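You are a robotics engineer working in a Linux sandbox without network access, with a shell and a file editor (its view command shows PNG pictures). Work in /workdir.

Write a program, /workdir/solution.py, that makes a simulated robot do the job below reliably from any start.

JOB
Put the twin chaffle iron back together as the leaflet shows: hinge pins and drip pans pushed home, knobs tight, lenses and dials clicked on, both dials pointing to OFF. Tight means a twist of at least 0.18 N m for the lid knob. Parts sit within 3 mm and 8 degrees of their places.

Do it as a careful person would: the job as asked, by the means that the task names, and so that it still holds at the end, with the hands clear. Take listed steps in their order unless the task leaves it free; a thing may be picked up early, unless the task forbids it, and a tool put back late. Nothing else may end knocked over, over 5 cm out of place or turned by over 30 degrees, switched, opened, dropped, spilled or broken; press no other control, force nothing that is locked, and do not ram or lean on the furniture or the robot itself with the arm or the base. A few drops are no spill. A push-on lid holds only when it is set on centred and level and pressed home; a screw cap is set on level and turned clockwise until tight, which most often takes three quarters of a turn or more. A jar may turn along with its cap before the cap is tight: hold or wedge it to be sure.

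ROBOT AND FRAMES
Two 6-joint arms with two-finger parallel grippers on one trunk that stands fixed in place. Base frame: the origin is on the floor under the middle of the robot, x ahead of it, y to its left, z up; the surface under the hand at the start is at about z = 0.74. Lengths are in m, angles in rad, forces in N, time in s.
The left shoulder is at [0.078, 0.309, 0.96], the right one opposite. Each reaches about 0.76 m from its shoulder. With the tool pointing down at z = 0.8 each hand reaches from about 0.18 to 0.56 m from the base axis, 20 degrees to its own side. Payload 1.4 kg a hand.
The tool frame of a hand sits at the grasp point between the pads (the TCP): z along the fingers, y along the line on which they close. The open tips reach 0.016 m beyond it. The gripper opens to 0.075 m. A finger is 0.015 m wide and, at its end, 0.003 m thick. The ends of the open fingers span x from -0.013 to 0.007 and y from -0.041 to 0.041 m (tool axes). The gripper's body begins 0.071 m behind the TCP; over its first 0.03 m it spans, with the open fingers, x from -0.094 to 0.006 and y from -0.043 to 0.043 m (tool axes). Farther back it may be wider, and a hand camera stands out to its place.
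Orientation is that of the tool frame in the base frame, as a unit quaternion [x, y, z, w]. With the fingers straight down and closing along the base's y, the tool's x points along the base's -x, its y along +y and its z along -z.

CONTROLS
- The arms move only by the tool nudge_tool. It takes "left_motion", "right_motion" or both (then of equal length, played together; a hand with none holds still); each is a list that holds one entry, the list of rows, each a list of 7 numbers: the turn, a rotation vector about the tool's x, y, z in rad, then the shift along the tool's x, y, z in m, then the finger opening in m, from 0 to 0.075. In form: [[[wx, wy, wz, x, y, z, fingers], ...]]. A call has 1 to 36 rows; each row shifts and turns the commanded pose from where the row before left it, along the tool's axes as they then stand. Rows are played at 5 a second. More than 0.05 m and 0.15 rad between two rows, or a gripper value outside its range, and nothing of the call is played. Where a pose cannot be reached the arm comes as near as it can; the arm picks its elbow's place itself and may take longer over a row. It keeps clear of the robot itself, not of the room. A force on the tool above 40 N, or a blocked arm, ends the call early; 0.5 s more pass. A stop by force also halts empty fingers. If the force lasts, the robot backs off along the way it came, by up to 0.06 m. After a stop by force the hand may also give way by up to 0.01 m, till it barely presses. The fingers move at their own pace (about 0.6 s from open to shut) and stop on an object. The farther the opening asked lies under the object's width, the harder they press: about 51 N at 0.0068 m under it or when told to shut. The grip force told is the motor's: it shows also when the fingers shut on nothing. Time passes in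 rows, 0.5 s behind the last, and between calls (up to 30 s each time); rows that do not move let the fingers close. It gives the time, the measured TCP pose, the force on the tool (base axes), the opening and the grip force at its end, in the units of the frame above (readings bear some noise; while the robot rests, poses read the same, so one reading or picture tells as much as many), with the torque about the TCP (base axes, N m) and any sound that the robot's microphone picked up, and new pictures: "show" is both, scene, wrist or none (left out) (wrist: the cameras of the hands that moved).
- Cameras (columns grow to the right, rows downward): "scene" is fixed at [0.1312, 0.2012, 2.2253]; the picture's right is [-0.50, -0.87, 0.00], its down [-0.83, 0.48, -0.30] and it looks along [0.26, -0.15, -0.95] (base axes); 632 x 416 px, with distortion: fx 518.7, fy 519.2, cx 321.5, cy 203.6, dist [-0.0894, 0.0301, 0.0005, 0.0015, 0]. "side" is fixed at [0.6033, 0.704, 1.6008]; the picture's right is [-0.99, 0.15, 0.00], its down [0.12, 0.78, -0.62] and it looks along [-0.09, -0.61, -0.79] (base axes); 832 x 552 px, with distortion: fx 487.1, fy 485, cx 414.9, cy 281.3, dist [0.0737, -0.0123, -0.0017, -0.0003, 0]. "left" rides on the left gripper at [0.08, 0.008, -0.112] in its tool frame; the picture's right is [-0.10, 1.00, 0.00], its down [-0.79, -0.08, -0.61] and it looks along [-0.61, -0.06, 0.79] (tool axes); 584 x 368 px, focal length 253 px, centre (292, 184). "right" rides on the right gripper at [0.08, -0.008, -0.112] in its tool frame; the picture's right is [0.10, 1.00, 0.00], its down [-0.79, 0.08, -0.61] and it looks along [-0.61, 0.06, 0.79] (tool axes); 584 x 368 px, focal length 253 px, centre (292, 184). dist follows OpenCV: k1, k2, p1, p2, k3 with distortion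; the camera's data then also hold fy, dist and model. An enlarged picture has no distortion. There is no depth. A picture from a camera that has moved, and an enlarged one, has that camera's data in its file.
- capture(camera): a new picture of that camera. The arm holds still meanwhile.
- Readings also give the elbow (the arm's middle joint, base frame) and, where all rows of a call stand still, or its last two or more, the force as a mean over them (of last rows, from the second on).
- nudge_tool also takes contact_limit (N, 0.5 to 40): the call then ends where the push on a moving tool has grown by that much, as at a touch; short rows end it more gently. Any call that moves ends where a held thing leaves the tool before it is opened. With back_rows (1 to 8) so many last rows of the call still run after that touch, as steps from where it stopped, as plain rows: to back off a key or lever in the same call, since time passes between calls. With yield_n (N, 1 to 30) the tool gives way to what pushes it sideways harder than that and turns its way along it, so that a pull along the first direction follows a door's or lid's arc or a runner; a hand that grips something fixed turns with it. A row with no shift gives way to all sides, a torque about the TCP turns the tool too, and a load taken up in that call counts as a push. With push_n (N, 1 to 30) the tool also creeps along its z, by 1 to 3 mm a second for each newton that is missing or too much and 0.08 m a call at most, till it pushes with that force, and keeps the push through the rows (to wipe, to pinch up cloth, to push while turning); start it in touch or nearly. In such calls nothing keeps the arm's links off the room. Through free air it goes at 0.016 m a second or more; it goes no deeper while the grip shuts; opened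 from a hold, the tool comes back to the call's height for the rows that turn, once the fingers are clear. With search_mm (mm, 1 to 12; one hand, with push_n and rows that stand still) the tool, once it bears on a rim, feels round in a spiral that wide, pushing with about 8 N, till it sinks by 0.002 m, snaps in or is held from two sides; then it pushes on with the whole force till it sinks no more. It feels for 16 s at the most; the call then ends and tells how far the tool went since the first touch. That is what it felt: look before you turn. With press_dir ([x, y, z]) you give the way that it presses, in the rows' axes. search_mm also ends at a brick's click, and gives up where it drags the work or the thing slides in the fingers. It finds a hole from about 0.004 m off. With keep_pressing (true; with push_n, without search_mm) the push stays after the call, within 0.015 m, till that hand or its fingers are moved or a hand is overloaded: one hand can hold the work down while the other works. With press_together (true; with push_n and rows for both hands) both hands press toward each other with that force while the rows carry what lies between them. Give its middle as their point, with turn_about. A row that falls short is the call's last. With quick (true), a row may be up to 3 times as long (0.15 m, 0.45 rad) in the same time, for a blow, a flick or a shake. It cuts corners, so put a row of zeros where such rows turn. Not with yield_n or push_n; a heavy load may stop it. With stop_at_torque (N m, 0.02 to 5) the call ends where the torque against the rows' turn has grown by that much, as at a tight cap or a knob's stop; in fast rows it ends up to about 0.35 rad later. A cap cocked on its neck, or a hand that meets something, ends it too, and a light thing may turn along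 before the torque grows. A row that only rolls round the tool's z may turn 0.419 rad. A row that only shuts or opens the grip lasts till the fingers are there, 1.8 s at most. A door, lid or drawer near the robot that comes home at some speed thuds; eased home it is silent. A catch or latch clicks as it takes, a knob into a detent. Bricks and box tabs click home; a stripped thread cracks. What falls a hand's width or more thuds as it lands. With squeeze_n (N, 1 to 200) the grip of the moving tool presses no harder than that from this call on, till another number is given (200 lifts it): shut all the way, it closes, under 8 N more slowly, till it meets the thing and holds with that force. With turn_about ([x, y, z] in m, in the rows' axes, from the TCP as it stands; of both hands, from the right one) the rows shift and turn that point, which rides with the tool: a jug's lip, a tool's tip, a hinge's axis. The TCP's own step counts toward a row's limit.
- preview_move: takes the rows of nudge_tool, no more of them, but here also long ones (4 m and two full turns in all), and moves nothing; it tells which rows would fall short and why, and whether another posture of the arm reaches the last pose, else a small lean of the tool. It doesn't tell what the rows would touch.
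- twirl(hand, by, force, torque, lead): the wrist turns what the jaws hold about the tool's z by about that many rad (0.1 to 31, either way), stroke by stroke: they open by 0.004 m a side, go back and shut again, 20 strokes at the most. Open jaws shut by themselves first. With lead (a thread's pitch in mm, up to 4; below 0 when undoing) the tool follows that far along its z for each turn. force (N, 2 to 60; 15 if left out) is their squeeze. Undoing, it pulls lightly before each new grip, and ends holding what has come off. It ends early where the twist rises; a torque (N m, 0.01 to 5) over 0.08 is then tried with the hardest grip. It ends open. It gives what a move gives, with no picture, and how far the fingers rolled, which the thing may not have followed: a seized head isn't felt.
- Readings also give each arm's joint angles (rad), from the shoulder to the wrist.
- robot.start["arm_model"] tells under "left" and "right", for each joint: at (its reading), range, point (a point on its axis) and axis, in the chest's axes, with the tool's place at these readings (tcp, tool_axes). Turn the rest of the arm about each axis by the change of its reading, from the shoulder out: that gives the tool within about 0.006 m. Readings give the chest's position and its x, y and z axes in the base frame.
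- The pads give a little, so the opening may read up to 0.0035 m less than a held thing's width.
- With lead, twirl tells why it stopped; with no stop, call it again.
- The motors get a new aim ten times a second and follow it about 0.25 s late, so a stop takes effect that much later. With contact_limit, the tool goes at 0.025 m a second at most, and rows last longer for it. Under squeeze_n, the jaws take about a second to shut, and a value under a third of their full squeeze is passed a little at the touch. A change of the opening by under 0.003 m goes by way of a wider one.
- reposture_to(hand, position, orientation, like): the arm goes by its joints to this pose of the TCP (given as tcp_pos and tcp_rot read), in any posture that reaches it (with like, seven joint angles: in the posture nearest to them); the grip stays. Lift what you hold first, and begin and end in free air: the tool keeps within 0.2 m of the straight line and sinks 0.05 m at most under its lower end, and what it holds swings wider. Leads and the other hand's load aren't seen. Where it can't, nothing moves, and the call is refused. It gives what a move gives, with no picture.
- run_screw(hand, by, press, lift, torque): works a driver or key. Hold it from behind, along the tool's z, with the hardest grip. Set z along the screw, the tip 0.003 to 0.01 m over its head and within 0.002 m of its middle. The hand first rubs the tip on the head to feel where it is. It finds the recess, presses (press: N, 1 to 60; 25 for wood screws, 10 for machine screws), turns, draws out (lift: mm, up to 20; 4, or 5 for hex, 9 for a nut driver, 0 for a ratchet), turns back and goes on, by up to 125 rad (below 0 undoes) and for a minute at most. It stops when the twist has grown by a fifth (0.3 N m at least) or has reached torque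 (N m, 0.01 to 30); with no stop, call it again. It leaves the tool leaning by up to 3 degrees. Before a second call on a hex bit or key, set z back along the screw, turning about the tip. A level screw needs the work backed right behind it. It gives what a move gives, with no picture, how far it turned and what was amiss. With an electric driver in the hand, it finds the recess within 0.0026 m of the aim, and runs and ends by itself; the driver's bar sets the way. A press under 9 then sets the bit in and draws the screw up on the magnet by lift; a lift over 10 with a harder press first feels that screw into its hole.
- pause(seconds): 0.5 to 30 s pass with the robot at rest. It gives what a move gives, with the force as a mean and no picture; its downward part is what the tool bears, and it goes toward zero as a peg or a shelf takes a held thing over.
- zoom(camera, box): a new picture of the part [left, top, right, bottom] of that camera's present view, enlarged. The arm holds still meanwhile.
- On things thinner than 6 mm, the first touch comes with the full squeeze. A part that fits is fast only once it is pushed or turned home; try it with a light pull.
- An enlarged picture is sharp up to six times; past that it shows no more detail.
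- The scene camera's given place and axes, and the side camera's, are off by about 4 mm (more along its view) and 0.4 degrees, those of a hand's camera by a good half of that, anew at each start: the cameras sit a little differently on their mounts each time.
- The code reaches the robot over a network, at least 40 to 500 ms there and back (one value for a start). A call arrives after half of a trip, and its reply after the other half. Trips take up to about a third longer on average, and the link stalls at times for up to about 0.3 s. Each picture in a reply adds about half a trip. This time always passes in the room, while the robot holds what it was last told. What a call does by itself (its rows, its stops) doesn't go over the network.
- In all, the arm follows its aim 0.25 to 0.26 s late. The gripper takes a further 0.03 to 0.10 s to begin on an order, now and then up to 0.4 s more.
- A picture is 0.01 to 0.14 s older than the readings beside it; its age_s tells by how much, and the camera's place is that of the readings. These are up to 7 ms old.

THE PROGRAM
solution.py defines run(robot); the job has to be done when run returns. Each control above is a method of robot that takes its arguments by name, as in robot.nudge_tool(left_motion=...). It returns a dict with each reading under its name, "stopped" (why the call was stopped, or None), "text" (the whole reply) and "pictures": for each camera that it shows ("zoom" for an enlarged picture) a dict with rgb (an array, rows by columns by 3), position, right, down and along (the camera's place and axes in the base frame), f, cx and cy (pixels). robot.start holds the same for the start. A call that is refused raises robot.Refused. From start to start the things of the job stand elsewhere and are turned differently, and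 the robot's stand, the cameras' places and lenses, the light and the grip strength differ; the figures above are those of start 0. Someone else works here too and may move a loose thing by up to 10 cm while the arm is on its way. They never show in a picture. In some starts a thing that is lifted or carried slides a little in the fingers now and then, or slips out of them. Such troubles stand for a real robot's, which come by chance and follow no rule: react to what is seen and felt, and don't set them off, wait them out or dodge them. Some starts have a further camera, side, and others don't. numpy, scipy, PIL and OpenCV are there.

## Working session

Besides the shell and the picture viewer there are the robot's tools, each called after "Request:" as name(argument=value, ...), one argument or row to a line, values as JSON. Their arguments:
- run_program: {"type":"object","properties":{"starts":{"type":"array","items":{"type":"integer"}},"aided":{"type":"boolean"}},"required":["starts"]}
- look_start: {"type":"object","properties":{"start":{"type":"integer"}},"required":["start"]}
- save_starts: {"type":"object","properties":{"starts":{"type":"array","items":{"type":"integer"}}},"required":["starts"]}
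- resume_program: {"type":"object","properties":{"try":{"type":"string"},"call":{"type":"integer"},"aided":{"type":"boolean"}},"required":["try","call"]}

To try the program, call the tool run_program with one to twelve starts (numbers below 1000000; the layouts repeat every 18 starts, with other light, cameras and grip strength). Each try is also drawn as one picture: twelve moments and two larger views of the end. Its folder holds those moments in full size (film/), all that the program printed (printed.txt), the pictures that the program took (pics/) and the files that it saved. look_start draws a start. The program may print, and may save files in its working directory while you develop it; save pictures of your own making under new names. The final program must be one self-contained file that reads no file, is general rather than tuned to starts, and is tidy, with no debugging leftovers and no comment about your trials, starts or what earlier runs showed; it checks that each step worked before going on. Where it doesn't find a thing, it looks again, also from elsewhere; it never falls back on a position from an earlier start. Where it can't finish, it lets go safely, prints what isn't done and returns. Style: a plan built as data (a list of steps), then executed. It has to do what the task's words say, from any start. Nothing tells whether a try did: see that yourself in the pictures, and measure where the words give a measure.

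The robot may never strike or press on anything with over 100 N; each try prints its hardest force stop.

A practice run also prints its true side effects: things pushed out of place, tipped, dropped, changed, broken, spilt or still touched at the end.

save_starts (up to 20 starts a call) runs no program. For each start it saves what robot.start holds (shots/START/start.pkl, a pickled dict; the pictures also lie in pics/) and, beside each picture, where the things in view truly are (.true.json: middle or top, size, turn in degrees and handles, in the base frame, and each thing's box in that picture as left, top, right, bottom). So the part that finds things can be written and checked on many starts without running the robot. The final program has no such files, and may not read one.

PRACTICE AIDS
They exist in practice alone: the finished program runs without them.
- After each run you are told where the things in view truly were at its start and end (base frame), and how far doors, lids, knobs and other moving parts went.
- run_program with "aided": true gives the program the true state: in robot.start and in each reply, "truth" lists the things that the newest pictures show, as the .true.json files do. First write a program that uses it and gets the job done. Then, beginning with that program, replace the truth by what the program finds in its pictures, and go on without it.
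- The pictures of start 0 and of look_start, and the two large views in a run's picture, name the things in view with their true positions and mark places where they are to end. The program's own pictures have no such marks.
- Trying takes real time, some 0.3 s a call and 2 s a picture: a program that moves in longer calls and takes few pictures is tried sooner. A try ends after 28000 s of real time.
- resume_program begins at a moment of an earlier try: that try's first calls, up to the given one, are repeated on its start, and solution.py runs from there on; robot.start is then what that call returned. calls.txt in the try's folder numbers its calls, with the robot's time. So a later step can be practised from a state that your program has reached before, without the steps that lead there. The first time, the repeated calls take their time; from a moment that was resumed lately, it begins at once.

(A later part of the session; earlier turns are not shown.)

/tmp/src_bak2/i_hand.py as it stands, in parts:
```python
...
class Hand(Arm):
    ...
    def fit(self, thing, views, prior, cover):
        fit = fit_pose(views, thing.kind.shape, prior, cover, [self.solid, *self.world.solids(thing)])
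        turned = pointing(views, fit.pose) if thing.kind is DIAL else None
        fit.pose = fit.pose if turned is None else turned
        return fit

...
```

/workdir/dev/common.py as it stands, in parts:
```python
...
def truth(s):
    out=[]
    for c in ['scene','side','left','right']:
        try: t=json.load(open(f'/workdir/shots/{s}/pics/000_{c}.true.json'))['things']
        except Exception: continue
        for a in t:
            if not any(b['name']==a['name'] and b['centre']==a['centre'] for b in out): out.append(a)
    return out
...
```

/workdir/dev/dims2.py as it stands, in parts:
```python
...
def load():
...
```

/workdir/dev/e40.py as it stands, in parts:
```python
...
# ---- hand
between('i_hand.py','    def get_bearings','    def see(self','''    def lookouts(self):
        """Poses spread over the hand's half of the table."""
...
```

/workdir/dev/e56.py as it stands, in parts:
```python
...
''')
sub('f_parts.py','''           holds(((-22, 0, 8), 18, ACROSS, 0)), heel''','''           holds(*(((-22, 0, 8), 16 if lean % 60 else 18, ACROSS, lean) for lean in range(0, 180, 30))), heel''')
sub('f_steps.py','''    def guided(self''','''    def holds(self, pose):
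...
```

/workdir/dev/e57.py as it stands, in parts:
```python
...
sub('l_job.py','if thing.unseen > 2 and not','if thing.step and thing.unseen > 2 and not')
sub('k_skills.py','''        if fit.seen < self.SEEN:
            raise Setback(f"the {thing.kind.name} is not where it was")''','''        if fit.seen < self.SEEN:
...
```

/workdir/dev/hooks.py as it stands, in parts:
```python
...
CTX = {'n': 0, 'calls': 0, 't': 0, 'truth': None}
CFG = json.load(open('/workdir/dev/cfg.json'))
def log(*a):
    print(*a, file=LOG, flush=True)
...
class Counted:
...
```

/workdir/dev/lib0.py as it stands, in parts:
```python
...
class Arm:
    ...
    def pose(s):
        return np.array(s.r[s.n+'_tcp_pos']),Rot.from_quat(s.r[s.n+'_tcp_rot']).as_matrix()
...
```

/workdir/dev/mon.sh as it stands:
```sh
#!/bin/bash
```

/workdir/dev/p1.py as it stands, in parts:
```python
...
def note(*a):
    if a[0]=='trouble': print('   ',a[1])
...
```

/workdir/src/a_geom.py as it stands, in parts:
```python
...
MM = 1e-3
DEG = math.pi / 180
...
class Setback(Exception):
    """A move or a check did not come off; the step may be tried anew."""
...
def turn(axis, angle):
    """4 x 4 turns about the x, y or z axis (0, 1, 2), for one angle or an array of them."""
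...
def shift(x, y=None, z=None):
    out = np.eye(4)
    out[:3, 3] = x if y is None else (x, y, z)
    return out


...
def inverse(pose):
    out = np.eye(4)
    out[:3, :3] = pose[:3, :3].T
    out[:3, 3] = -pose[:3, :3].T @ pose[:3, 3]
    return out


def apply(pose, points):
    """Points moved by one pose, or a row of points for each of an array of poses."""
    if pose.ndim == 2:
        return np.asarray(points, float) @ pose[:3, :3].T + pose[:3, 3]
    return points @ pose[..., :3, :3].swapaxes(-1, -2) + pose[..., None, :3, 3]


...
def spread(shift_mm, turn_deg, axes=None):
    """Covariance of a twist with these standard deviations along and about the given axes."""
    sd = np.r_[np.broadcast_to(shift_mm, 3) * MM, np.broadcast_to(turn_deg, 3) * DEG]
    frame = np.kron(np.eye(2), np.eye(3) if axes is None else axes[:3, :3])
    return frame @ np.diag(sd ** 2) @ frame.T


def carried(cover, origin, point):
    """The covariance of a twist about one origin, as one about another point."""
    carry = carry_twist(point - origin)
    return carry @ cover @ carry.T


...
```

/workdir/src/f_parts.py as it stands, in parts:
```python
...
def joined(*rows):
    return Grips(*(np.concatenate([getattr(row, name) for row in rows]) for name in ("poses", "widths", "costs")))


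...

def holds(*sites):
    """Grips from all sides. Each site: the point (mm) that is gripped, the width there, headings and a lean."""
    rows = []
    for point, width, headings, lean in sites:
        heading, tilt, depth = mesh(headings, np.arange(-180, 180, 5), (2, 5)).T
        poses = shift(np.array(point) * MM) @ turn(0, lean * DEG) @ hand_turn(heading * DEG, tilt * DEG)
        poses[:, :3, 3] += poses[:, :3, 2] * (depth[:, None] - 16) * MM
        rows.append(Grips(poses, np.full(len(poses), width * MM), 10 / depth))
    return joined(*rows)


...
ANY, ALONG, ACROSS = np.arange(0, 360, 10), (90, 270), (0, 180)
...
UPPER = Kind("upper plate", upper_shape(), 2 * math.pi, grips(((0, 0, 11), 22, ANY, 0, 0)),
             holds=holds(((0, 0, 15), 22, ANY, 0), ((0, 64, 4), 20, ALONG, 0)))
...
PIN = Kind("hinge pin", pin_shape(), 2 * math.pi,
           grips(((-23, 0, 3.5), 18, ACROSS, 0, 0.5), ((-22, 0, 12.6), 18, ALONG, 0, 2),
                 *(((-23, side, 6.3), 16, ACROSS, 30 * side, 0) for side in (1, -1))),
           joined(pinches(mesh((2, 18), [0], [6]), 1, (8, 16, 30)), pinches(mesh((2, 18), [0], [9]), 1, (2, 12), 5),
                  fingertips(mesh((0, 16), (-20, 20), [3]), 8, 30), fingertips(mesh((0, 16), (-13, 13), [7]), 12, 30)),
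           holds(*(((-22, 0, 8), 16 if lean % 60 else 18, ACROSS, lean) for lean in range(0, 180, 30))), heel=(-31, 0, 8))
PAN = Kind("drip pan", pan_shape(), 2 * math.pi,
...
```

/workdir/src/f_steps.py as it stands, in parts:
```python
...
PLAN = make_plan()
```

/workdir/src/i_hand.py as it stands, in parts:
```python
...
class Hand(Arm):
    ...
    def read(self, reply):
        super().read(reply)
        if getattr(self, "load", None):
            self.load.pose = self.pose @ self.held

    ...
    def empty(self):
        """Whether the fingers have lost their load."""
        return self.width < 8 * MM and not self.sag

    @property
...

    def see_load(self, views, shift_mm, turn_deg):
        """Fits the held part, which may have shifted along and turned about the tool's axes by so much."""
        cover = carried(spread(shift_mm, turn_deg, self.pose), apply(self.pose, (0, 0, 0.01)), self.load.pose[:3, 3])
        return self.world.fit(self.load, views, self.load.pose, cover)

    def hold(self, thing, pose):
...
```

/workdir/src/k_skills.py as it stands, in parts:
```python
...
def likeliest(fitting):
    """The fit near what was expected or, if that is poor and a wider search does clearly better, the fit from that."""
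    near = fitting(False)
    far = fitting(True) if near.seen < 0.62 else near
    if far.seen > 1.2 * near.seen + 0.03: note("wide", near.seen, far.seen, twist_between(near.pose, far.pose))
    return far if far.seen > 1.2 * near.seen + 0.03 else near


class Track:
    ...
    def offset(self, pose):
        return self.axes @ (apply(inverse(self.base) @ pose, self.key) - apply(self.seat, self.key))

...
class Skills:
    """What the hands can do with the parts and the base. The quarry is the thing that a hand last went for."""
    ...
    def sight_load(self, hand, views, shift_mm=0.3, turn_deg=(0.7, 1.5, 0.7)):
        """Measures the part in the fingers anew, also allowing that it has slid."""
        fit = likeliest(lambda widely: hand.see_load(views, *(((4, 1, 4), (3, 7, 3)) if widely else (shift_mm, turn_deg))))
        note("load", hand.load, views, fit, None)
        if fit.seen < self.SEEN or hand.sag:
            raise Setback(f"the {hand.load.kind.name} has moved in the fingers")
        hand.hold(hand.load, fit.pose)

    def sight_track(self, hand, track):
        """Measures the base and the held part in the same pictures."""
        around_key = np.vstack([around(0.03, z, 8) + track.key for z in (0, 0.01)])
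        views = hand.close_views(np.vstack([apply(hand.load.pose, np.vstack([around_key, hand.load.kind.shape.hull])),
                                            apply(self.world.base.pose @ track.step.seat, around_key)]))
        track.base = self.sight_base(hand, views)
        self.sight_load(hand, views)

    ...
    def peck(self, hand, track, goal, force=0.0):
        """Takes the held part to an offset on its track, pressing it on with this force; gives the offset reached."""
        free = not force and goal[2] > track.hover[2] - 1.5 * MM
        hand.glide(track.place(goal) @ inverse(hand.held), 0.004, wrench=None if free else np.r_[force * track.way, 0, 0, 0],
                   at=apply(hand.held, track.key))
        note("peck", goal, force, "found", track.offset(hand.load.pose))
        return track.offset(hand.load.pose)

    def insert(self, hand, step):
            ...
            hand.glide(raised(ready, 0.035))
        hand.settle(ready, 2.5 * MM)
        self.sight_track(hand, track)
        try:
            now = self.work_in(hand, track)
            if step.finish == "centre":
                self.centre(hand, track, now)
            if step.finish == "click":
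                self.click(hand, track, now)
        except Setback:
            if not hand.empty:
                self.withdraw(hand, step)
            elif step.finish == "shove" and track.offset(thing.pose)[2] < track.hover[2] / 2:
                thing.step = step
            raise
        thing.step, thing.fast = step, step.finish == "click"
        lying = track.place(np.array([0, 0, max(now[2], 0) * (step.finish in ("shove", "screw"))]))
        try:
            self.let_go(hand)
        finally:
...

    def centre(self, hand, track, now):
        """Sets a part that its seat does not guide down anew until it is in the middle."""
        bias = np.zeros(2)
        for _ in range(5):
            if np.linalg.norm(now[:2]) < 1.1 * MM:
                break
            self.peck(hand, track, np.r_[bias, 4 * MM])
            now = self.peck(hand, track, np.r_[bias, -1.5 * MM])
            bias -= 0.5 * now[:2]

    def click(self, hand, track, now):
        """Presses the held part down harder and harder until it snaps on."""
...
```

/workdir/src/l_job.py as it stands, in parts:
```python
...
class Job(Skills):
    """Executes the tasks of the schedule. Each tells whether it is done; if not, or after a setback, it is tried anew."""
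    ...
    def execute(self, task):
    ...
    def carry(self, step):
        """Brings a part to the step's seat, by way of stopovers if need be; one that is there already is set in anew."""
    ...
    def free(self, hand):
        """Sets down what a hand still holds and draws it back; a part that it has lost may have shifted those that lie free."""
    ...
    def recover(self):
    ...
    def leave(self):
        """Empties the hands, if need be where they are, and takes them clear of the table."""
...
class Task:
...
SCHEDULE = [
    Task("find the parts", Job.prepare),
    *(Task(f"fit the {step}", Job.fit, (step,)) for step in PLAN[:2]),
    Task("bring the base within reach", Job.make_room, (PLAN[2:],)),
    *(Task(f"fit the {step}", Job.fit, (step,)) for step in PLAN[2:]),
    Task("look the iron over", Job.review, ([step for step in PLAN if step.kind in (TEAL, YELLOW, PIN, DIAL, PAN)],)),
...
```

```bash
cd /workdir/dev; cat go.sh build.py cfg.json; cat hooks.py; cat mon.sh sum.sh; nproc
```

```text
#!/bin/bash
# go.sh 'json' [devfile]
cd /workdir; echo "$1" > dev/cfg.json; dev/m.sh hooks.py ${2:-r1.py}; python3 -c "import ast;ast.parse(open('solution.py').read())"
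import ast,glob,re,sys
src=''.join(open(f).read() for f in sorted(glob.glob('/workdir/src/[a-z]_*.py')))
L=src.split('\n'); drop=set()
def isnote(n): return isinstance(n,ast.Expr) and isinstance(n.value,ast.Call) and getattr(n.value.func,'id','')=='note'
for n in ast.walk(ast.parse(src)):
    if isnote(n) or isinstance(n,ast.If) and not n.orelse and all(map(isnote,n.body)): drop|=set(range(n.lineno-1,n.end_lineno))
out='\n'.join(l for i,l in enumerate(L) if i not in drop)
assert 'note(' not in out
T=ast.parse(out)
# unused names
for f in ast.walk(T):
    if isinstance(f,ast.FunctionDef):
        st={n.id for n in ast.walk(f) if isinstance(n,ast.Name) and isinstance(n.ctx,ast.Store)}|{a.arg for a in f.args.args}
        ld={n.id for n in ast.walk(f) if isinstance(n,ast.Name) and isinstance(n.ctx,ast.Load)}
        u=st-ld-{'_','self'}
        if u: print('unused in',f.name,u)
for n in ast.walk(T):
    names=[n.name] if isinstance(n,(ast.FunctionDef,ast.ClassDef)) else [n.attr] if isinstance(n,ast.Attribute) and isinstance(n.ctx,ast.Store) else [n.id] if isinstance(n,ast.Name) and isinstance(n.ctx,ast.Store) and n.id.isupper() else [(a.asname or a.name) for a in n.names] if isinstance(n,(ast.Import,ast.ImportFrom)) else []
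    for k in names:
        if len(re.findall(r'\b'+k+r'\b',out))<2 and not k.startswith('__'): print('once',k)
print(len(out.split('\n')),'lines; longest',max(map(len,out.split('\n'))), 'over 130:',sum(len(l)>130 for l in out.split('\n')))
open(sys.argv[1] if len(sys.argv)>1 else '/workdir/solution.py','w').write(out)
{"drop":0.0,"pics":1,"fits":1,"resume":["045_start105",12],"steps":[11]}


import pickle, time, os, sys, json
np.set_printoptions(precision=1, suppress=True, linewidth=200)
exec(open('/workdir/dev/tools.py').read())
LOG = open('log.txt', 'w')
CTX = {'n': 0, 'calls': 0, 't': 0, 'truth': None}
CFG = json.load(open('/workdir/dev/cfg.json'))
def log(*a):
    print(*a, file=LOG, flush=True)
def mmv(t):
    return np.r_[t[:3] * 1e3, t[3:] / DEG].round(1) if len(t) == 6 else (np.asarray(t) * 1e3).round(1)
class Counted:
    def __init__(self, robot):
        self._r = robot; self.start = robot.start; self.Refused = robot.Refused
    def __getattr__(self, name):
        f = getattr(self._r, name)
        def call(**k):
            CTX['calls'] += 1
            r = f(**k); CTX['t'] = r.get('time', CTX['t'])
            if r.get('truth'): CTX['truth'] = r['truth']
            for l in r['text'].split('\n'):
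                if not l.startswith(('left', 'right', 'time', 'chest', 'stops so', 'stopped')) and name in ('nudge_tool', 'pause'): log('   TEXT', l[:200])
            if 'reach' in r['text'] and name != 'preview_move': log('   REACH', [l[:400] for l in r['text'].split('\n') if 'reach' in l])
            return r
        return call
def note(what, *a):
    if what == 'located':
        a[0].located = a[1]
    elif what == 'TRACED':
        t = a[0]; W = CTX['job'].world; mid = 0.5 * (t.kind.shape.hull.min(0) + t.kind.shape.hull.max(0))
        log('  TRACED', t.kind.name, 'rel', ((apply(t.pose, mid) - W.base.pose[:3, 3]) * 1e3).round(0), 'tilt %.0f yaw %.0f' % (tilt_of(t.pose) / DEG, yaw_of(t.pose) / DEG), f't={CTX["t"]:.0f} cpu={time.process_time():.0f}')
    elif what == 'fall':
        thing, sightings, merit, agreed = a; CTX['n'] += 1; J = CTX['job']; os.makedirs('f', exist_ok=True); os.makedirs('o', exist_ok=True)
        mid = 0.5 * (thing.kind.shape.hull.min(0) + thing.kind.shape.hull.max(0))
        log(f' fall #{CTX["n"]} {thing.kind.name} merit={merit:.2f} agreed={agreed} rel', ((apply(thing.pose, mid) - J.world.base.pose[:3, 3]) * 1e3).round(0), 'tilt %.0f' % (tilt_of(thing.pose) / DEG))
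        views = sightings[-1][0]; v = views[0 if len(sightings) == 1 else 1]
        pickle.dump(dict(kind=thing.kind.name, fit=thing.pose, things=[(t.kind.name, t.pose) for t in J.world.things if t is not thing], views=[(v.rgb, v.focal, v.centre, v.pose) for v in views[:2]]), open(f'f/{CTX["n"]:03d}.pkl', 'wb'))
        cv2.imwrite(f'o/{CTX["n"]:03d}.jpg', np.hstack([overlay(v, [(thing.kind.shape, thing.pose)], others=J.world.solids(thing)) for v in views[:2]])[..., ::-1], [1, 92])
        if len(sightings) == 1 and CTX['robot'].start.get('truth'):
            CTX['robot'].capture(camera='scene'); b = [t for t in CTX['truth'] if 'base' in t['name']]
            for t in CTX['truth']:
                if b and KINDS.get(t['name']) is thing.kind: log('    true', t['name'], ((np.array(t['centre']) - np.r_[b[0]['centre'][:2], TABLE]) * 1e3).round(0), 'tilt', t['tilt'], 'yaw', t['yaw'])
    elif a and isinstance(a[0], Thing):
        thing, views, fit, shows = a; CTX['n'] += 1
        sd = np.sqrt(np.diag(fit.cover))
        (CFG.get('fits', 1) or fit.seen < 0.4 or what in ('seated', 'fall')) and log(f' {what} #{CTX["n"]} {thing.kind.name} seen={fit.seen:.2f} n={fit.count} shows={shows if shows is None else round(float(shows),2)} d', mmv(twist_between(thing.pose, fit.pose)), 'sd', mmv(sd)[:3])
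        if CFG.get('pics') and (CFG['pics'] > 1 or what in ('seated', 'fall') or fit.seen < 0.5):
            os.makedirs('o', exist_ok=True); J = CTX['job']
            h = min(J.hands, key=lambda h: np.linalg.norm(h.pose[:3, 3] - views[0].pose[:3, 3]))
            others = [h.solid] + J.world.solids(thing)
            cv2.imwrite(f'o/{CTX["n"]:03d}.jpg', np.hstack([overlay(v, [(thing.kind.shape, fit.pose)], others=others) for v in views])[..., ::-1], [1, 92])
    elif what == 'move':
        st, m = a
        log(f'MOVE t={CTX["t"]:.0f} {st}', m and (m.hand.name, round(float(m.cost), 1), m.thing.pose[:2, 3].round(3).tolist(), 'DRAG' if m.dragged else 'grip', int(m.grip), 'tilt', round(math.degrees(math.acos(-(m.grips or m.thing.kind.grips).poses[m.grip][2, 2]))), m.stopover is not None and (m.stopover[:2, 3].round(2).tolist(), round(tilt_of(m.stopover) / DEG))))
    elif what == 'survey':
        log('  survey', ' '.join('%s(%.0f,%.0f)' % (n.split()[-1], p[0] * 1e3, p[1] * 1e3) for n, p in a[0]))
        if CTX['robot'].start.get('truth'):
            CTX['robot'].capture(camera='scene')
            P = np.array([apply(t.pose, 0.5 * (t.kind.shape.hull.min(0) + t.kind.shape.hull.max(0))) for t in CTX['job'].world.things])
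            b = [t for t in CTX['truth'] if 'base' in t['name']]
            if b: P[:, :2] += b[0]['centre'][:2] - P[0, :2]
            for t in CTX['truth']:
                if np.linalg.norm(P - t['centre'], axis=1).min() > 0.012 or (t['tilt'] > 4 and 'pin' not in t['name']): log('  TRUTH-ODD', t['name'], t['centre'], 'yaw', t['yaw'], 'tilt', t['tilt'])
    elif what == 'truth':
        truth(*a)
    elif what == 'text':
        if CFG.get('text'): log(a[0])
    else:
        what == 'SETBACK' and not isinstance(a[1], Setback) and log(__import__('traceback').format_exc())
        log(' ', what, *[mmv(x) if isinstance(x, np.ndarray) else round(float(x), 2) if isinstance(x, float) else x for x in a], *([f't={CTX["t"]:.0f} call={CTX["calls"]}'] if what.isupper() else []))
def truth(camera='scene', only=''):
    if not CTX['robot'].start.get('truth'): return
    CTX['robot'].capture(camera=camera); out = []
    b = [t for t in CTX['truth'] if 'base' in t['name']]
    if not b: return log('  TRUTH no base')
    B = CTX['job'].world.base.pose.copy(); B[:2, 3] = b[0]['centre'][:2]
    for t in CTX['truth']:
        c = apply(inverse(B), t['centre']) * 1e3
        if abs(c[0]) < 160 and abs(c[1]) < 140 and 'base' not in t['name'] and re.search(only, t['name']):
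            out.append('%s(%.0f,%.0f,%.0f|%s)' % (t['name'].replace('waffle ', '').replace('iron ', ''), *c, '%.0f,%.0f' % (wrap(t['yaw'] * DEG - yaw_of(B)) / DEG, t['tilt'])))
    log('  TRUTH', b[0]['centre'][:2], *out)
import re
_look = Hand.look
def look(self):
    before = self.pose; v = _look(self)
    if CFG.get('v', 0) or not v.located: log(f'    look {self.name} located={v.located} innov', mmv(twist_between(before, self.pose)))
    return v
Hand.look = look
_follow = Arm.follow
def follow(self, poses, wrench=None, *a, **k):
    try:
        return _follow(self, poses, wrench, *a, **k)
    finally:
        r = self.reply
        if CFG.get('v', 0) or r['stopped']: log(f'    {"press" if wrench is not None else "follow"} {self.name[0]} t={r["time"]:.0f} n={len(poses)} err', mmv(twist_between(poses[-1], self.pose)), 'lag', ((self.aim - self.joints) * 1e3).round(0), 'F', np.array(r[self.name + '_wrist_force']).round(0), 'w=%.1f' % (self.width * 1e3), r['stopped'] or '')
Arm.follow = follow
_travel = Hand.travel
RNG = np.random.default_rng(int.from_bytes(os.getcwd().encode(), 'little') % 100003)
def travel(self, goal, *a, **k):
    if self.load and CTX.get('drops', 0) > 0 and apart(goal, self.pose) > 0.12:
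        CTX['drops'] -= 1
        def cut(poses, opening=None):
            del self.follow
            n = int(np.clip(len(poses) * RNG.uniform(0.4, 0.95), 2, len(poses) - 3))
            self.follow(poses[:n]); self.follow(poses[n:n + 3], opening=self.width + 0.012)
            log('  DROPPED', self.load.kind.name, 'rel', ((self.load.pose - self.world.base.pose)[:3, 3] * 1e3).round(0))
            raise Setback('dropped on purpose')
        self.follow = cut
    try:
        return _travel(self, goal, *a, **k)
    finally:
        self.__dict__.pop('follow', None)
Hand.travel = travel
def _named():
    d = {k: v for k, v in globals().items() if isinstance(v, Kind) or (isinstance(v, type) and v.__module__ == Kind.__module__)}
    d.update({f'step{i}': s for i, s in enumerate(PLAN)}); d['robot'] = CTX['robot']
    return d
def save_state(job, name):
    ids = {id(v): k for k, v in _named().items()}
    class P(pickle.Pickler):
        def persistent_id(self, o): return ids.get(id(o))
    m = job.world.map; job.world.map = None
    if not os.path.exists('map.pkl'):
        with open('map.pkl', 'wb') as f: P(f).dump(m)
    for h in job.hands: h.reply = {k: v for k, v in h.reply.items() if k != 'pictures'}
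    with open(f'{name}.pkl', 'wb') as f: P(f).dump((job, CTX['calls']))
    job.world.map = m
    log(f'STATE {name} call={CTX["calls"]} t={CTX["t"]:.0f} cpu={time.process_time():.0f}')
def load_state(path):
    d = _named()
    class U(pickle.Unpickler):
        def persistent_load(self, k): return d[k]
    job, CTX['calls'] = U(open(path, 'rb')).load()
    job.world.map = U(open(os.path.join(os.path.dirname(path), 'map.pkl'), 'rb')).load()
    return job
#!/bin/bash
#!/bin/bash
for d in /workdir/runs/$1_start*; do echo "== ${d##*/}"; grep -E "SETBACK|FAULT|LOST|DROPPED|GAVEUP|END|leant|TRUTH-ODD|rror" $d/log.txt | sed 's/; the commanded pose is now the measured one//; s/ was stopped: stopped in row [0-9]* (.* hand)//; s/SETBACK fit the/SB/; s/ call=[0-9]*//' | cut -c1-170; grep "TRUTH " $d/log.txt | tail -1 | python3 -c "
import sys,re,math
S={'ring':(74,14,38),'lower':(74,-4.2,52),'upper':(74,24,80),'lid':(74,27.5,77),'pin':(82.4,90,71),'pan':(74,-88,20),'knob':(74,14,103),'dial':(120,-82,43),'lens':(28,-82,41)}
o=[]
for n,x,y,z,a,t in re.findall(r'([a-z ]+)\((-?\d+),(-?\d+),(-?\d+)\|(-?\d+),(\d+)\)',sys.stdin.read()):
    k=[k for k in S if k in n][-1]; s=S[k]; d=math.dist((abs(int(x)),int(y),int(z)),s); o.append((round(d,1),k,int(a) if k in('dial','lid','upper','lower','pan') else 0))
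print('  n',len(o),'worst',sorted(o)[-3:],'yaw',max([abs(a) for _,_,a in o] or [0]))"; done
2
```

```bash
cd /workdir/dev; cat r1.py m.sh; cat tools.py | head -70; cat ../src/e_arm.py | sed -n 95,226p
```

```text
def run(robot):
    CTX['robot'] = robot = Counted(robot)
    if CFG.get('resume'):
        job = CTX['job'] = load_state('/workdir/runs/%s/s%d.pkl' % tuple(CFG['resume'])); first = CFG['resume'][1]
    else:
        job = CTX['job'] = Job(robot); first = 0
    Job.TRIES = CFG.get('tries', Job.TRIES)
    for i in CFG.get('steps') or range(first, CFG.get('last', len(SCHEDULE))):
        if i: save_state(job, f's{i}')
        CTX['drops'] = int(i not in (0, 3) and RNG.random() < CFG.get('drop', 0))
        if not job.execute(SCHEDULE[i]):
            log('GAVEUP', SCHEDULE[i].name); print('GAVEUP', SCHEDULE[i].name); break
    save_state(job, f's{i+1}')
    CTX['drops'] = 0
    if not CFG.get('stay'): job.leave(); truth()
    import resource
    log('END t=%.0f cpu=%.0f mem=%d' % (CTX['t'], time.process_time(), resource.getrusage(0).ru_maxrss / 1e3))
#!/bin/bash
cd /workdir; cat src/[a-y]_*.py > solution.py; for f in "$@"; do cat dev/$f >> solution.py; done
KINDS={'twin chaffle iron base':BASE,'heating ring':RING,'lower waffle plate':LOWER,'upper waffle plate':UPPER,'teal iron lid':TEAL,'yellow iron lid':YELLOW,'hinge pin':PIN,'drip pan':PAN,'lid knob':KNOB,'heat dial':DIAL,'lamp lens':LENS}
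OFF={LOWER:18,UPPER:-10,TEAL:-13.5,YELLOW:-13.5}
def tpose(t):
    return flat_pose(t['centre'][0],t['centre'][1],t['centre'][2]-t['size'][2]/2 if abs(t['centre'][2]-t['size'][2]/2-0.74)>0.002 else 0.74,t['yaw']*DEG)@shift(0,OFF.get(KINDS[t['name']],0)*MM,0)
def overlay(view,items,scale=1,gamma=0.55,crop=None,others=()):
    im=(255*(view.rgb/255.)**gamma).astype(np.uint8)
    if scale!=1: im=cv2.resize(im,None,fx=scale,fy=scale,interpolation=cv2.INTER_CUBIC)
    allp=[]
    for sh,po in items:
        e=EdgeSet(view,sh,po,[i for i in items if i[1] is not po]+list(others))
        for p,a in zip(e.pixels,e.along):
            p=(p+0.5)*scale-0.5; allp.append(p)
            cv2.line(im,tuple(np.round((p-a*1.0)*16).astype(int)),tuple(np.round((p+a*1.0)*16).astype(int)),(255,0,0),1,cv2.LINE_AA,4)
    if crop and allp:
        c=(np.min(allp,0)+np.max(allp,0))/2; h=crop//2
        x=int(np.clip(c[0]-h,0,max(0,im.shape[1]-crop))); y=int(np.clip(c[1]-h,0,max(0,im.shape[0]-crop))); im=im[y:y+crop,x:x+crop]
    return im
    def update(self, joints, seen, info):
        """Takes in a tool pose that was seen with this information matrix."""
        before = self.state.copy()
        for _ in range(3):
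            pose, slope = self.tool(joints)
            gain = self.cover @ slope.T @ np.linalg.solve(info @ slope @ self.cover @ slope.T + np.eye(6), info)
            self.state = before + gain @ (twist_between(pose, seen) + slope @ (self.state - before))
        self.cover -= gain @ slope @ self.cover
        self.cover = 0.5 * (self.cover + self.cover.T) + np.diag(np.r_[[2e-4] * 6, np.zeros(36)] ** 2)


class Lag:
    """How far the joints stay behind their commands: a Kalman filter over their sags, their frictions and the load's weight."""
    SCATTER = np.diag([0.9e-3, 3e-3, 1.3e-3, 1.8e-3, 0.8e-3, 1e-3]) ** 2
    WOBBLE = spread(0.55, 0.11)
    DRIFT = np.diag(np.r_[0.5, 1.5, 1.5, 1.5, 0.5, 0.5, [0.2] * 6, 0] * 1e-3) ** 2

    def __init__(self):
        self.state = np.array([0, -2, -1.5, 0, 0, 0, 3.7, 13.5, 7.5, 6, 4.3, 5.5, 0]) * 1e-3
        self.cover = np.diag(np.array([1, 3, 3, 3, 1, 1, 1, 2, 2, 2, 1, 1, 0]) * 1e-3) ** 2

    def weigh(self, newtons, doubt):
        self.cover[-1] = self.cover[:, -1] = 0
        self.state[-1], self.cover[-1, -1] = newtons, doubt ** 2

    def learn(self, terms, lags, going, slope):
        """Takes in the lags of the joints that were going; the slope is that of the tool's pose by the joints."""
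        noise = np.linalg.inv(slope.T @ np.linalg.solve(self.WOBBLE, slope) + np.eye(6) / 0.04 ** 2) + self.SCATTER
        terms, miss = terms[going], (lags - terms @ self.state)[going]
        trust = np.linalg.inv(terms @ self.cover @ terms.T + noise[going][:, going])
        gain = self.cover @ terms.T @ trust / max(1.0, miss @ trust @ miss / 15)
        self.state += gain @ miss
        self.cover -= gain @ terms @ self.cover


class Arm:
    """Moves one arm in true poses, allowing for its hidden errors, soft joints and friction."""
    STILL = np.array([0.6, 1.0, 1.2, 2.0, 2.0, 3.0]) * 1e-3

    def __init__(self, robot, name):
        self.robot, self.name, self.side = robot, name, 1 if name == "left" else -1
        self.calibration, self.lag = Calibration(self.side), Lag()
        self.opening, self.joints, self.burden, self.heard = WIDE, None, np.zeros(3), ""
        self.read(robot.start)
        self.aim, self.in_step, self.jolted = self.joints.copy(), False, False

    def read(self, reply):
        pose = shift(np.array(reply[self.name + "_tcp_pos"], float))
        pose[:3, :3] = quaternion_turn(reply[self.name + "_tcp_rot"])
        joints = np.array(reply[self.name + "_joint angles"], float)[[0, 1, 3, 4, 5, 6]]
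        rough, points, axes = chain(self.side, joints)
        slope, trust = jacobian(points, axes, rough[:3, 3]), np.array([100, 100, 100, 2, 2, 2.0])
        joints += np.linalg.solve(slope.T * trust @ slope + np.eye(6), slope.T * trust @ twist_between(rough, pose))
        if self.joints is not None:
            self.calibration.moved(np.linalg.norm(joints - self.joints))
        self.joints, self.reply, self.width = joints, reply, float(reply[self.name + "_width"])

    @property
    def pose(self):
        return self.calibration.tool(self.joints)[0]

    def fall_in_step(self, joints):
        """Goes to these joint angles by an absolute move, after which the commanded pose is known."""
        pose = chain(self.side, joints)[0]
        self.read(self.robot.reposture_to(hand=self.name, position=pose[:3, 3].tolist(),
                                          orientation=[float(v) for v in turn_quaternion(pose[:3, :3])],
                                          like=np.insert(joints, 2, 0.0).tolist()))
        self.aim, self.in_step, self.jolted = joints.copy(), True, False

    def play(self, aims, opening=None, **options):
        """Plays commanded joint angles, a row each. A stop is a setback, and leaves the commanded pose only roughly known."""
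        self.opening = self.opening if opening is None else float(np.clip(opening, 0, WIDE))
        rows, last, before = [], self.aim, chain(self.side, self.aim)[0]
        for aim in np.clip(aims, JOINT_LOW + 0.003, JOINT_HIGH - 0.003):
            step = np.abs(aim - last)
            size = twist_between(before, chain(self.side, aim)[0])
            count = math.ceil(max(np.linalg.norm(size[:3]) / 0.044, np.linalg.norm(size[3:]) / 0.135, step.max() / 0.25, 1))
            for share in np.arange(1, count + 1) / count:
                pose = chain(self.side, last + share * (aim - last))[0]
                change = inverse(before) @ pose
                rows.append([*rotation_vector(change[:3, :3]).tolist(), *change[:3, 3].tolist(), self.opening])
                before = pose
            last = aim
        for first in range(0, len(rows), 36):
            more = options if first + 36 >= len(rows) else {}
            self.read(self.robot.nudge_tool(**{self.name + "_motion": [rows[first:first + 36]]}, **more))
            self.heard += "".join(row for row in self.reply["text"].splitlines() if row.startswith("heard"))
            short = "out of reach" in self.reply["text"]
            if self.reply["stopped"] or short:
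                self.aim, self.jolted = self.joints.copy(), True
                self.in_step = "now the measured one" in str(self.reply["stopped"])
                if self.reply["stopped"] or np.abs(last - self.joints).max() > 0.12:
                    raise Setback(f"the {self.name} arm was stopped: {self.reply['stopped'] or 'out of reach'}")
                return
        self.aim = last

    def tug(self, poses):
        """Passes true tool poses with the lead that the commands now have over the joints, so with the same pull."""
        self.play([self.calibration.joints(pose) + self.aim - self.joints for pose in poses])

    def yielding(self, joints, wrench, at):
        """How far the commanded joints must lead to put this force and torque on a point (in tool axes)."""
        pose, points, axes = chain(self.side, joints)
        return jacobian(points, axes, apply(pose, at)).T @ wrench / STIFFNESS

    def lag_terms(self, joints, ways):
        return np.c_[np.eye(6), np.diag(ways), self.yielding(joints, np.r_[UP, 0, 0, 0], self.burden)]

    def follow(self, poses, wrench=None, at=(0, 0, 0), **options):
        """Passes true tool poses, a row each, leading each joint by its lag in the way that it goes.

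        A wrench, built up over the first rows, presses on a point given in tool axes. With none the arm is
        in free air, and its lag is learnt.
        """
        if not self.in_step:
            self.fall_in_step(self.joints + self.lag.state[:6])
        aims, start, reached, ways = [], self.joints, self.joints, np.zeros(6)
        for i, pose in enumerate(poses):
            change = self.calibration.joints(pose) - reached
            going = np.abs(change) > self.STILL
            self.calibration.take_up_play(going * change)
            ways = np.where(going, np.sign(change), ways)
            reached = np.where(going, self.calibration.joints(pose), reached)
            push = 0 if wrench is None else self.yielding(reached, wrench, at) * min((i + 1) / min(len(poses), 6), 1)
            aims.append(reached + self.lag_terms(reached, ways) @ self.lag.state + push)
        self.play(aims + aims[-1:], **options)
        self.lag.cover += Lag.DRIFT * min(0.02 + np.linalg.norm(self.joints - start), 1)
        if wrench is None and apart(self.pose, poses[-1]) > 0.03:
            raise Setback(f"the {self.name} arm is held back")
        if wrench is None and ways.any() and not self.jolted:
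            pose, points, axes = chain(self.side, self.joints)
            self.lag.learn(self.lag_terms(self.joints, ways), self.aim - self.joints, ways != 0, jacobian(points, axes, pose[:3, 3]))
```

```bash
cd /workdir/runs; for d in 045_start105 045_start108; do echo == $d; awk '/MOVE.*hinge pin/{p=1} /MOVE.*lid knob/{p=0} p' $d/log.txt | cut -c1-170 | head -75; done
```

```text
== 045_start105
MOVE t=1224 hinge pin (left) ('right', 27.2, [0.704, -0.344], 'grip', 17, 'tilt', 50, ([0.42, -0.02], 0))
  weight 0.16
MOVE t=1283 hinge pin (left) ('left', 7.7, [0.419, -0.025], 'grip', 56, 'tilt', 35, False)
  peck [ 0.   0.  32.6] 0.0 found [ 0.3 -0.5 32.3]
  peck [ 0.   0.  24.3] 0.0 found [ 4.8  1.2 27.9]
  peck [ 2.4  0.6 26.9] 3 found [ 4.1  1.1 25.7]
  peck [-1.7 -0.4 31.9] 0.0 found [-4.1 -1.4 32.4]
  peck [-1.7 -0.4 24.4] 0.0 found [ 0.5 -0.2 25.1]
  peck [-1.8 -0.4 13.1] 0.0 found [ 0.  -1.  15.3]
  peck [-1.8  0.   3.3] 0.0 found [ 0.9 -0.5  4.3]
  peck [-2.   0.2 -1. ] 0.0 found [ 1.2 -0.4  0.1]
  weight 0.31
  push left 0.9 12.1
 seated #114 hinge pin seen=0.60 n=246 shows=None d [-0.3  0.9 -1.2 -1.9 -0.4  0.6] sd [0.6 0.2 0.4]
  shove 3 [3.1 1.2 1.8]
  shove 6 [5.7 0.7 0.9]
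  shove 9 [8.8 0.7 1.4]
 seated #116 teal lid seen=0.68 n=947 shows=None d [-0.9  0.4 -0.2  0.8  0.2 -0.8] sd [0.1 0.1 0.1]
  offset teal lid left [ 0.  -0.6  0.4] 0.8 -0.0 0.1
 seated #118 hinge pin seen=0.65 n=204 shows=None d [ 0.2 -2.4 -0.9 -1.5 -2.7  0.7] sd [0.6 0.2 0.4]
  offset hinge pin left [ 0.4 -0.   0. ] 0.0 0.0 0.6
STATE s11 call=562 t=1398 cpu=288
MOVE t=1398 hinge pin (right) ('right', 35.1, [0.687, -0.006], 'DRAG', 15846, 'tilt', 55, ([0.6, -0.05], 0))
  drag 4.5 14.0 [-90.6 -42.4   0. ]
  short [-2.3  1.   0. ] -0.11
  dragged [-88.1 -43.5  -0.6   0.   -0.2  -0.1]
  survey base(539,178) pan(710,-233) pan(581,402) knob(297,172) knob(301,33) dial(390,39) dial(345,98) lens(343,-37) lens(289,114) pin(599,-50)
MOVE t=1469 hinge pin (right) ('right', 9.0, [0.599, -0.05], 'grip', 16, 'tilt', 45, False)
    look right located=False innov [0. 0. 0. 0. 0. 0.]
  peck [ 0.   0.  38.6] 0.0 found [-3.1  1.7 38.3]
  peck [ 0.   0.  38.6] 0.0 found [ 0.3 -0.7 37.1]
  peck [ 0.   0.  29.1] 0.0 found [ 3.1  3.2 35.9]
  peck [ 1.6  1.6 34.9] 3 found [ 1.8  2.5 34.9]
  peck [-1.1 -1.1 39.6] 0.0 found [ 0.1  0.1 39.1]
  peck [-1.1 -1.1 31.1] 0.0 found [ 0.5  1.  36.2]
  peck [ 0.3  0.5 35.2] 3 found [-0.5  0.2 35. ]
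  peck [-1.2 -2.2 39.6] 0.0 found [ 1.  -2.3 39.1]
  peck [-1.2 -2.2 31.1] 0.0 found [-2.6 -1.5 33.2]
  peck [-0.3 -1.9 21.2] 0.0 found [-4.6  1.2 23.1]
  peck [ 1.3 -2.5 11.1] 0.0 found [-6.   1.8 14.2]
  peck [ 2.1 -2.7  2.2] 0.0 found [-7.8  3.2  4.3]
  peck [ 2.1 -2.7 -1. ] 0.0 found [-8.7  3.7  0.5]
  weight 0.29
  push right 1.5 6.5
    look right located=False innov [0. 0. 0. 0. 0. 0.]
 seated #129 hinge pin seen=0.30 n=166 shows=None d [-4.1 10.8 -1.9 -0.3 35.7  1.4] sd [1.5 1.  0.4]
  shove 3 [-12.3  -5.8   5.2]
    look right located=False innov [0. 0. 0. 0. 0. 0.]
 seated #131 yellow lid seen=0.69 n=807 shows=None d [-0.8 -0.5 -0.1  0.5  0.2 -1.7] sd [0.1 0.2 0. ]
  offset yellow lid right [ 1.7 -0.2  0.1] 0.3 1.2 0.2
    look right located=False innov [0. 0. 0. 0. 0. 0.]
 seated #133 hinge pin seen=0.42 n=138 shows=None d [ 0.7  9.2  0.6 -4.2 -1.2  0.8] sd [1.5 1.  0.3]
  offset hinge pin right [9.8 0.  0. ] 0.0 0.0 1.5
 seated #135 hinge pin seen=0.35 n=152 shows=None d [  4.1   0.9   0.6  -2.5 -26.1   0.8] sd [0.6 0.4 0.4]
  offset hinge pin left [11.1  0.  -0. ] 0.0 0.0 0.6
    look right located=False innov [0. 0. 0. 0. 0. 0.]
 seated #137 hinge pin seen=0.27 n=156 shows=None d [-2.5 11.8 -1.4  0.6 20.2 -1.1] sd [1.1 0.7 0.4]
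  offset hinge pin right [22.8  0.  -0. ] 0.0 -0.0 1.1
 seated #139 hinge pin seen=0.70 n=54 shows=None d [ -0.5 -11.5   0.2   2.   -2.8   1.1] sd [0.5 1.7 0.5]
  offset hinge pin left [11.  0. -0.] 0.0 -0.0 1.7
  FAULT hinge pin (right) aside t=1662 call=658
  push right 1.5 -11.0
    look right located=False innov [0. 0. 0. 0. 0. 0.]
 seated #141 hinge pin seen=0.22 n=138 shows=None d [-2.7  0.4 -0.  -0.7 21.2  0.3] sd [1.7 1.2 0.5]
  SETBACK fit the hinge pin (right) the hinge pin (right) does not show in its place t=1693 call=664
  survey base(539,178) pan(710,-233) pan(581,402) knob(297,172) knob(301,33) dial(390,39) dial(345,98) lens(289,114) lens(343,-37)
  TRUTH-ODD hinge pin [0.63, 0.064, 0.805] yaw -19.0 tilt 90
  push left 1.6 -11.0
 seated #143 hinge pin seen=0.63 n=102 shows=None d [  2.   -3.   -1.3   0.1 -19.    3.5] sd [0.6 0.1 0.3]
  shove 3 [-17.1   0.4  -2.2]
 seated #145 yellow lid seen=0.69 n=727 shows=None d [ 0.5  0.9 -0.4 -0.3  0.3 -1.9] sd [0.1 0.1 0.1]
  offset yellow lid left [0.4 0.3 0.3] 0.6 0.4 0.1
 seated #147 hinge pin seen=0.56 n=104 shows=None d [-1.2  4.1 -3.2  1.7  1.9  3.8] sd [2.1 0.2 0.9]
  offset hinge pin left [3.7 0.  0. ] 0.0 0.0 2.1
 seated #149 hinge pin seen=0.34 n=126 shows=None d [ 1.   7.6  0.1 -0.1 -1.9  1.8] sd [0.6 0.3 0.4]
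== 045_start108
MOVE t=1436 hinge pin (left) ('left', 11.6, [0.372, 0.089], 'grip', 24, 'tilt', 20, False)
    look left located=False innov [0. 0. 0. 0. 0. 0.]
  peck [ 0.   0.  26.6] 0.0 found [-1.6 -0.5 26.7]
  peck [ 0.   0.  26.6] 0.0 found [ 0.3 -0.7 27.7]
  peck [ 0.   0.  19.7] 0.0 found [ 2.1  0.1 21.8]
  peck [-0.7 -0.   9.8] 0.0 found [ 0.7 -1.  11.1]
  peck [-1.   0.3 -0.9] 0.0 found [ 0.7 -0.4  0.2]
  weight 0.35
  push left 1.4 18.2
    look left located=False innov [0. 0. 0. 0. 0. 0.]
 seated #118 hinge pin seen=0.64 n=246 shows=None d [-7.7  1.3 -6.4 -2.4 63.8 -2.4] sd [0.4 0.3 0.2]
  shove 3 [-11.4   3.   -4.1]
  shove 6 [-10.1   3.1  -2.4]
  shove 9 [-7.9  2.8 -2. ]
    look left located=False innov [0. 0. 0. 0. 0. 0.]
 seated #120 teal lid seen=0.54 n=721 shows=None d [-1.4 -1.7 -1.2 -1.2 -0.8  2.6] sd [0.2 0.2 0. ]
  offset teal lid left [ 1.2 -1.4 -0.6] 1.0 1.0 0.2
 seated #122 teal lid seen=0.71 n=1509 shows=None d [-0.1  1.3 -0.2  0.6  0.8 -1.6] sd [0.1 0.  0.1]
  offset teal lid right [ 0.  -1.5 -0.4] 0.4 0.0 0.1
 seated #124 hinge pin seen=0.69 n=214 shows=None d [  1.6  -4.3  -0.7  -0.3 -10.3  -4.6] sd [0.9 0.6 0.7]
  offset hinge pin right [-8.7 -0.   0. ] 0.0 -0.0 0.9
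 seated #126 hinge pin seen=0.59 n=220 shows=None d [ 1.3  0.6 -0.1  1.9 -6.3 -4.3] sd [0.7 0.5 0.6]
  offset hinge pin right [-9.1  0.  -0. ] 0.0 -0.0 0.7
  FAULT hinge pin (left) aside t=1583 call=612
  push left 1.4 9.1
    look left located=False innov [0. 0. 0. 0. 0. 0.]
 seated #128 hinge pin seen=0.67 n=230 shows=None d [-0.6  3.6 -1.6 -1.   4.1 -4. ] sd [0.5 0.3 0.2]
  shove 3 [-10.2   5.8   2.7]
  shove 6 [-8.5  5.3  3.7]
  shove 9 [-6.9  5.3  4.4]
    press l t=1631 n=3 err [ 5.4 11.4  1.5  1.6 -0.8  2.9] lag [0. 0. 0. 0. 0. 0.] F [ 0.  2. -0.] w=0.0 stopped in row 4 (left hand): the arm was blocked (hand on someth
    look left located=False innov [0. 0. 0. 0. 0. 0.]
 seated #130 teal lid seen=0.55 n=656 shows=None d [ 0.5 -0.   0.2 -1.   0.6 -2.6] sd [0.2 0.3 0.1]
  offset teal lid left [-0.  -1.  -0.1] 1.4 0.1 0.3
    look left located=False innov [0. 0. 0. 0. 0. 0.]
 seated #132 hinge pin seen=0.62 n=230 shows=None d [ 1.3  1.7 -1.2 -1.5 -9.7 -4.4] sd [0.4 0.3 0.2]
  offset hinge pin left [-13.2  -0.   -0. ] 0.0 -0.0 0.4
 seated #134 hinge pin seen=0.66 n=220 shows=None d [ 0.2 -4.7 -0.5 -1.5  0.3 -6.2] sd [0.6 0.3 0.5]
  offset hinge pin right [-9.  0.  0.] 0.0 -0.0 0.6
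  FAULT hinge pin (left) aside t=1667 call=640
MOVE t=1667 hinge pin (left) ('left', 3.2, [0.62, -0.056], 'grip', 104, 'tilt', 69, False)
    look left located=False innov [0. 0. 0. 0. 0. 0.]
    look left located=False innov [0. 0. 0. 0. 0. 0.]
    look left located=False innov [0. 0. 0. 0. 0. 0.]
    look left located=False innov [0. 0. 0. 0. 0. 0.]
    look left located=False innov [0. 0. 0. 0. 0. 0.]
  peck [ 0.   0.  38.6] 0.0 found [ 0.8 -0.6 38.8]
  peck [ 0.   0.  38.6] 0.0 found [ 0.5 -0.9 39.3]
  peck [ 0.   0.  38.6] 0.0 found [ 0.5 -0.7 38.8]
  peck [ 0.   0.  30.8] 0.0 found [ 1.4 -2.8 35.7]
  peck [ 0.7 -1.4 34.7] 3 found [ 0.3 -2.8 35.4]
  peck [-0.5  1.  39.6] 0.0 found [ 2.5  2.  39.1]
  peck [-0.5  1.  31.1] 0.0 found [ 0.4 -1.4 36.1]
  peck [ 0.2 -0.7 35.1] 3 found [-0.2 -1.3 35.2]
  peck [-0.6  0.8 39.6] 0.0 found [ 1.2  0.2 38.9]
  peck [-0.6  0.8 30.9] 0.0 found [ 2.7 -0.9 36.1]
  peck [ 1.4 -0.8 35.1] 3 found [ 1.6 -0.6 35.1]
  peck [-1.   2.3 39.6] 0.0 found [ 3.  3. 40.]
    look left located=False innov [0. 0. 0. 0. 0. 0.]
  peck [-1.   2.3 31.5] 0.0 found [ 1.6  1.6 35.7]
  peck [ 1.1  1.2 34.7] 3 found [ 0.9  1.7 34.8]
  peck [-3.1  1.  39.6] 0.0 found [-0.7  1.6 41.4]
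  peck [-3.1  1.  33.4] 0.0 found [-2.8  0.1 33.9]
  peck [-2.5  0.9 21.9] 0.0 found [-1.4  1.  22.3]
  peck [-2.5  0.5 10.3] 0.0 found [-1.1  1.2 10.9]
  peck [-2.5 -0.1 -1. ] 0.0 found [-0.6  0.7 -0.7]
  weight 0.15
  push left 1.4 6.0
    look left located=False innov [0. 0. 0. 0. 0. 0.]
 seated #145 hinge pin seen=0.69 n=206 shows=None d [ 0.3 -1.9 -1.4 -2.3 -3.3  1. ] sd [0.5 0.4 0.2]
  shove 3 [0.4 1.9 3. ]
  shove 6 [2.  1.1 3.2]
  shove 9 [3.9 0.4 3.6]
  shove 12 [ 6.7 -0.8  4.5]
    look left located=False innov [0. 0. 0. 0. 0. 0.]
```

```bash
cd /workdir; cp -r src /tmp/src_bak12; python3 - <<'E'
import re
def sub(f,a,b):
    s=open('src/'+f).read(); assert s.count(a)==1,(f,a,s.count(a)); open('src/'+f,'w').write(s.replace(a,b))
sub('i_hand.py','''    def see_load(self, views, shift_mm, turn_deg):
        """Fits the held part, which may have shifted along and turned about the tool's axes by so much."""
        cover = carried(spread(shift_mm, turn_deg, self.pose), apply(self.pose, (0, 0, 0.01)), self.load.pose[:3, 3])
        return self.world.fit(self.load, views, self.load.pose, cover)
''','''    def see_load(self, views, shift_mm, turn_deg, swivel=0.0):
        """Fits the held part, which after a given swivel may have shifted along and turned about the tool's axes by so much."""
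        pads = self.pose @ shift(0, 0, 0.01)
        prior = pads @ turn(1, swivel) @ inverse(pads) @ self.load.pose
        return self.world.fit(self.load, views, prior, carried(spread(shift_mm, turn_deg, self.pose), pads[:3, 3], prior[:3, 3]))

    def see_slid_load(self, views):
        """Fits the held part, which may have slid far; a pin may also have swivelled, if that shows clearly."""
        slid = self.see_load(views, (4, 1, 4), (3, 7, 3))
        swivels = np.array([-48, -32, -16, 16, 32, 48]) * DEG if self.load.kind is PIN else ()
        fits = [self.see_load(views, (2, 1, 2), (3, 6, 3), swivel) for swivel in swivels]
        note("swivels", *[f"{fit.seen:.2f}/{fit.count}" for fit in (slid, *fits)])
        return max([slid, *(fit for fit in fits if fit.seen > 0.5 and fit.count > 100)], key=lambda fit: fit.seen)
''')
sub('k_skills.py','''        fit = likeliest(lambda widely: hand.see_load(views, *(((4, 1, 4), (3, 7, 3)) if widely else (shift_mm, turn_deg))))
''','''        fit = likeliest(lambda widely: hand.see_slid_load(views) if widely else hand.see_load(views, shift_mm, turn_deg))
''')
sub('k_skills.py','''                self.click(hand, track, now)
''','''                self.click(hand, track, now)
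            if step.kind is PIN:
                self.make_sure(hand, track)
''')
sub('k_skills.py','''    def centre(self, hand, track, now):
''','''    def make_sure(self, hand, track):
        """Looks whether a pin that feels to be in has rather swivelled in the fingers and ridden over its lug."""
        with contextlib.suppress(Setback):
            self.sight_track(hand, track)
        note("SURE", track.offset(hand.load.pose))
        if np.linalg.norm(track.offset(hand.load.pose)[:2]) > 0.012:
            raise Setback(f"the {track.step} has missed its hole")

    def centre(self, hand, track, now):
''')
sub('f_parts.py','''           holds(*(((-22, 0, 8), 16 if lean % 60 else 18, ACROSS, lean) for lean in range(0, 180, 30))), heel=(-31, 0, 8))''',
'''           joined(holds(*(((-22, 0, 8), 16 if lean % 60 else 18, ACROSS, lean) for lean in range(0, 180, 30))),
                  holds(*(((x, 0, 8), 6, ACROSS, lean) for x in (4, 20) for lean in range(0, 180, 20)), cost=8)), heel=(-31, 0, 8))''')
sub('f_parts.py','def holds(*sites):','def holds(*sites, cost=0):')
sub('f_parts.py','np.full(len(poses), width * MM), 10 / depth))','np.full(len(poses), width * MM), cost + 10 / depth))')
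sub('i_hand.py','''        """Whether the fingers have lost their load."""
        return self.width < 8 * MM and not self.sag
''','''        """Whether the fingers have lost their load; a stud or a shank is all that they may hold of some."""
        return self.width < (2 if self.load.kind in (UPPER, PIN) else 8) * MM
''')
E
grep -n "\.empty\|\.sag" src/*.py
cat > dev/r9.py <<'E'
def run(robot):
    CTX['robot'] = robot = Counted(robot)
    job = CTX['job'] = Job(robot); t0 = time.time()
    pins = [s for s in PLAN if s.kind is PIN]
    for s in pins: s.on = None
    job.execute(SCHEDULE[0])
    _work, _sure = Skills.work_in, Skills.make_sure
    def work_in(self, hand, track):
        if not CTX['bad']: return _work(self, hand, track)
        h = track.hover[2]
        self.peck(hand, track, np.array([-0.0125, 0, h]))
        self.peck(hand, track, np.array([-0.0125, 0, h - 0.012]))
        self.peck(hand, track, np.array([0.002, 0, h - 0.016]))
        return self.peck(hand, track, np.array([0.002, 0, -0.001]))
    def make_sure(self, hand, track):
        _cv = hand.close_views
        def cv(points):
            v = _cv(points); os.makedirs('w', exist_ok=True)
            pickle.dump(dict(bad=CTX['bad'], pose=hand.pose, held=hand.held, width=hand.width, base=self.world.base.pose, views=[(x.rgb, x.focal, x.centre, x.pose) for x in v]), open(f'w/{CTX["n"]:03d}.pkl', 'wb'))
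            return v
        hand.close_views = cv; CFG['pics'] = 2
        try:
            if not CTX.get('drop_it'): _sure(self, hand, track)
        finally:
            del hand.close_views; CFG['pics'] = 1
        if CTX.get('drop_it'): CTX['drop_it'] = CTX['bad'] = False
        elif CTX.get('cycle'): raise Setback('passed')
    Skills.work_in, Skills.make_sure = work_in, make_sure
    k = 0; CTX['cycle'] = True
    while k < CFG['cycles']:
        CTX['bad'] = k % 2 == 1; step = pins[(k // 2) % 2]; k += 1
        log('CYCLE', k, 'bad' if CTX['bad'] else 'good', str(step), 'wall=%.0f' % (time.time() - t0))
        try:
            job.carry(step)
        except job.mishaps as why:
            log('RESULT', 'bad' if CTX['bad'] else 'good', why)
            job.planner.shunned += [hand.pose for hand in job.hands if not hand.parked] * (k % 2 == 0)
            try:
                if 'passed' in str(why) or 'missed' in str(why):
                    for hand in job.hands: job.free(hand)
                else: job.recover()
            except job.mishaps as why: log('RECOVERFAIL', why)
    CTX['cycle'] = False; CTX['bad'] = CTX['drop_it'] = True; Job.TRIES = 6
    if CFG.get('final'): log('FINAL', job.execute(Task('fit pin', Job.fit, (pins[1],))))
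    job.leave(); truth()
    log('END t=%.0f cpu=%.0f wall=%.0f' % (CTX['t'], time.process_time(), time.time() - t0))
E
dev/go.sh '{"pics":1,"fits":1,"cycles":4}' r9.py
```

```text
src/i_hand.py:42:            corners = apply(self.held, self.load.kind.shape.hull) - self.sag * self.pose[2, :3]
src/k_skills.py:92:        if fit.seen < self.SEEN or hand.sag:
src/k_skills.py:260:        hand.travel(raised(pose, 0.025 + hand.sag) @ inverse(hand.held))
src/k_skills.py:346:            if not hand.empty:
src/l_job.py:178:            if hand.empty:
```

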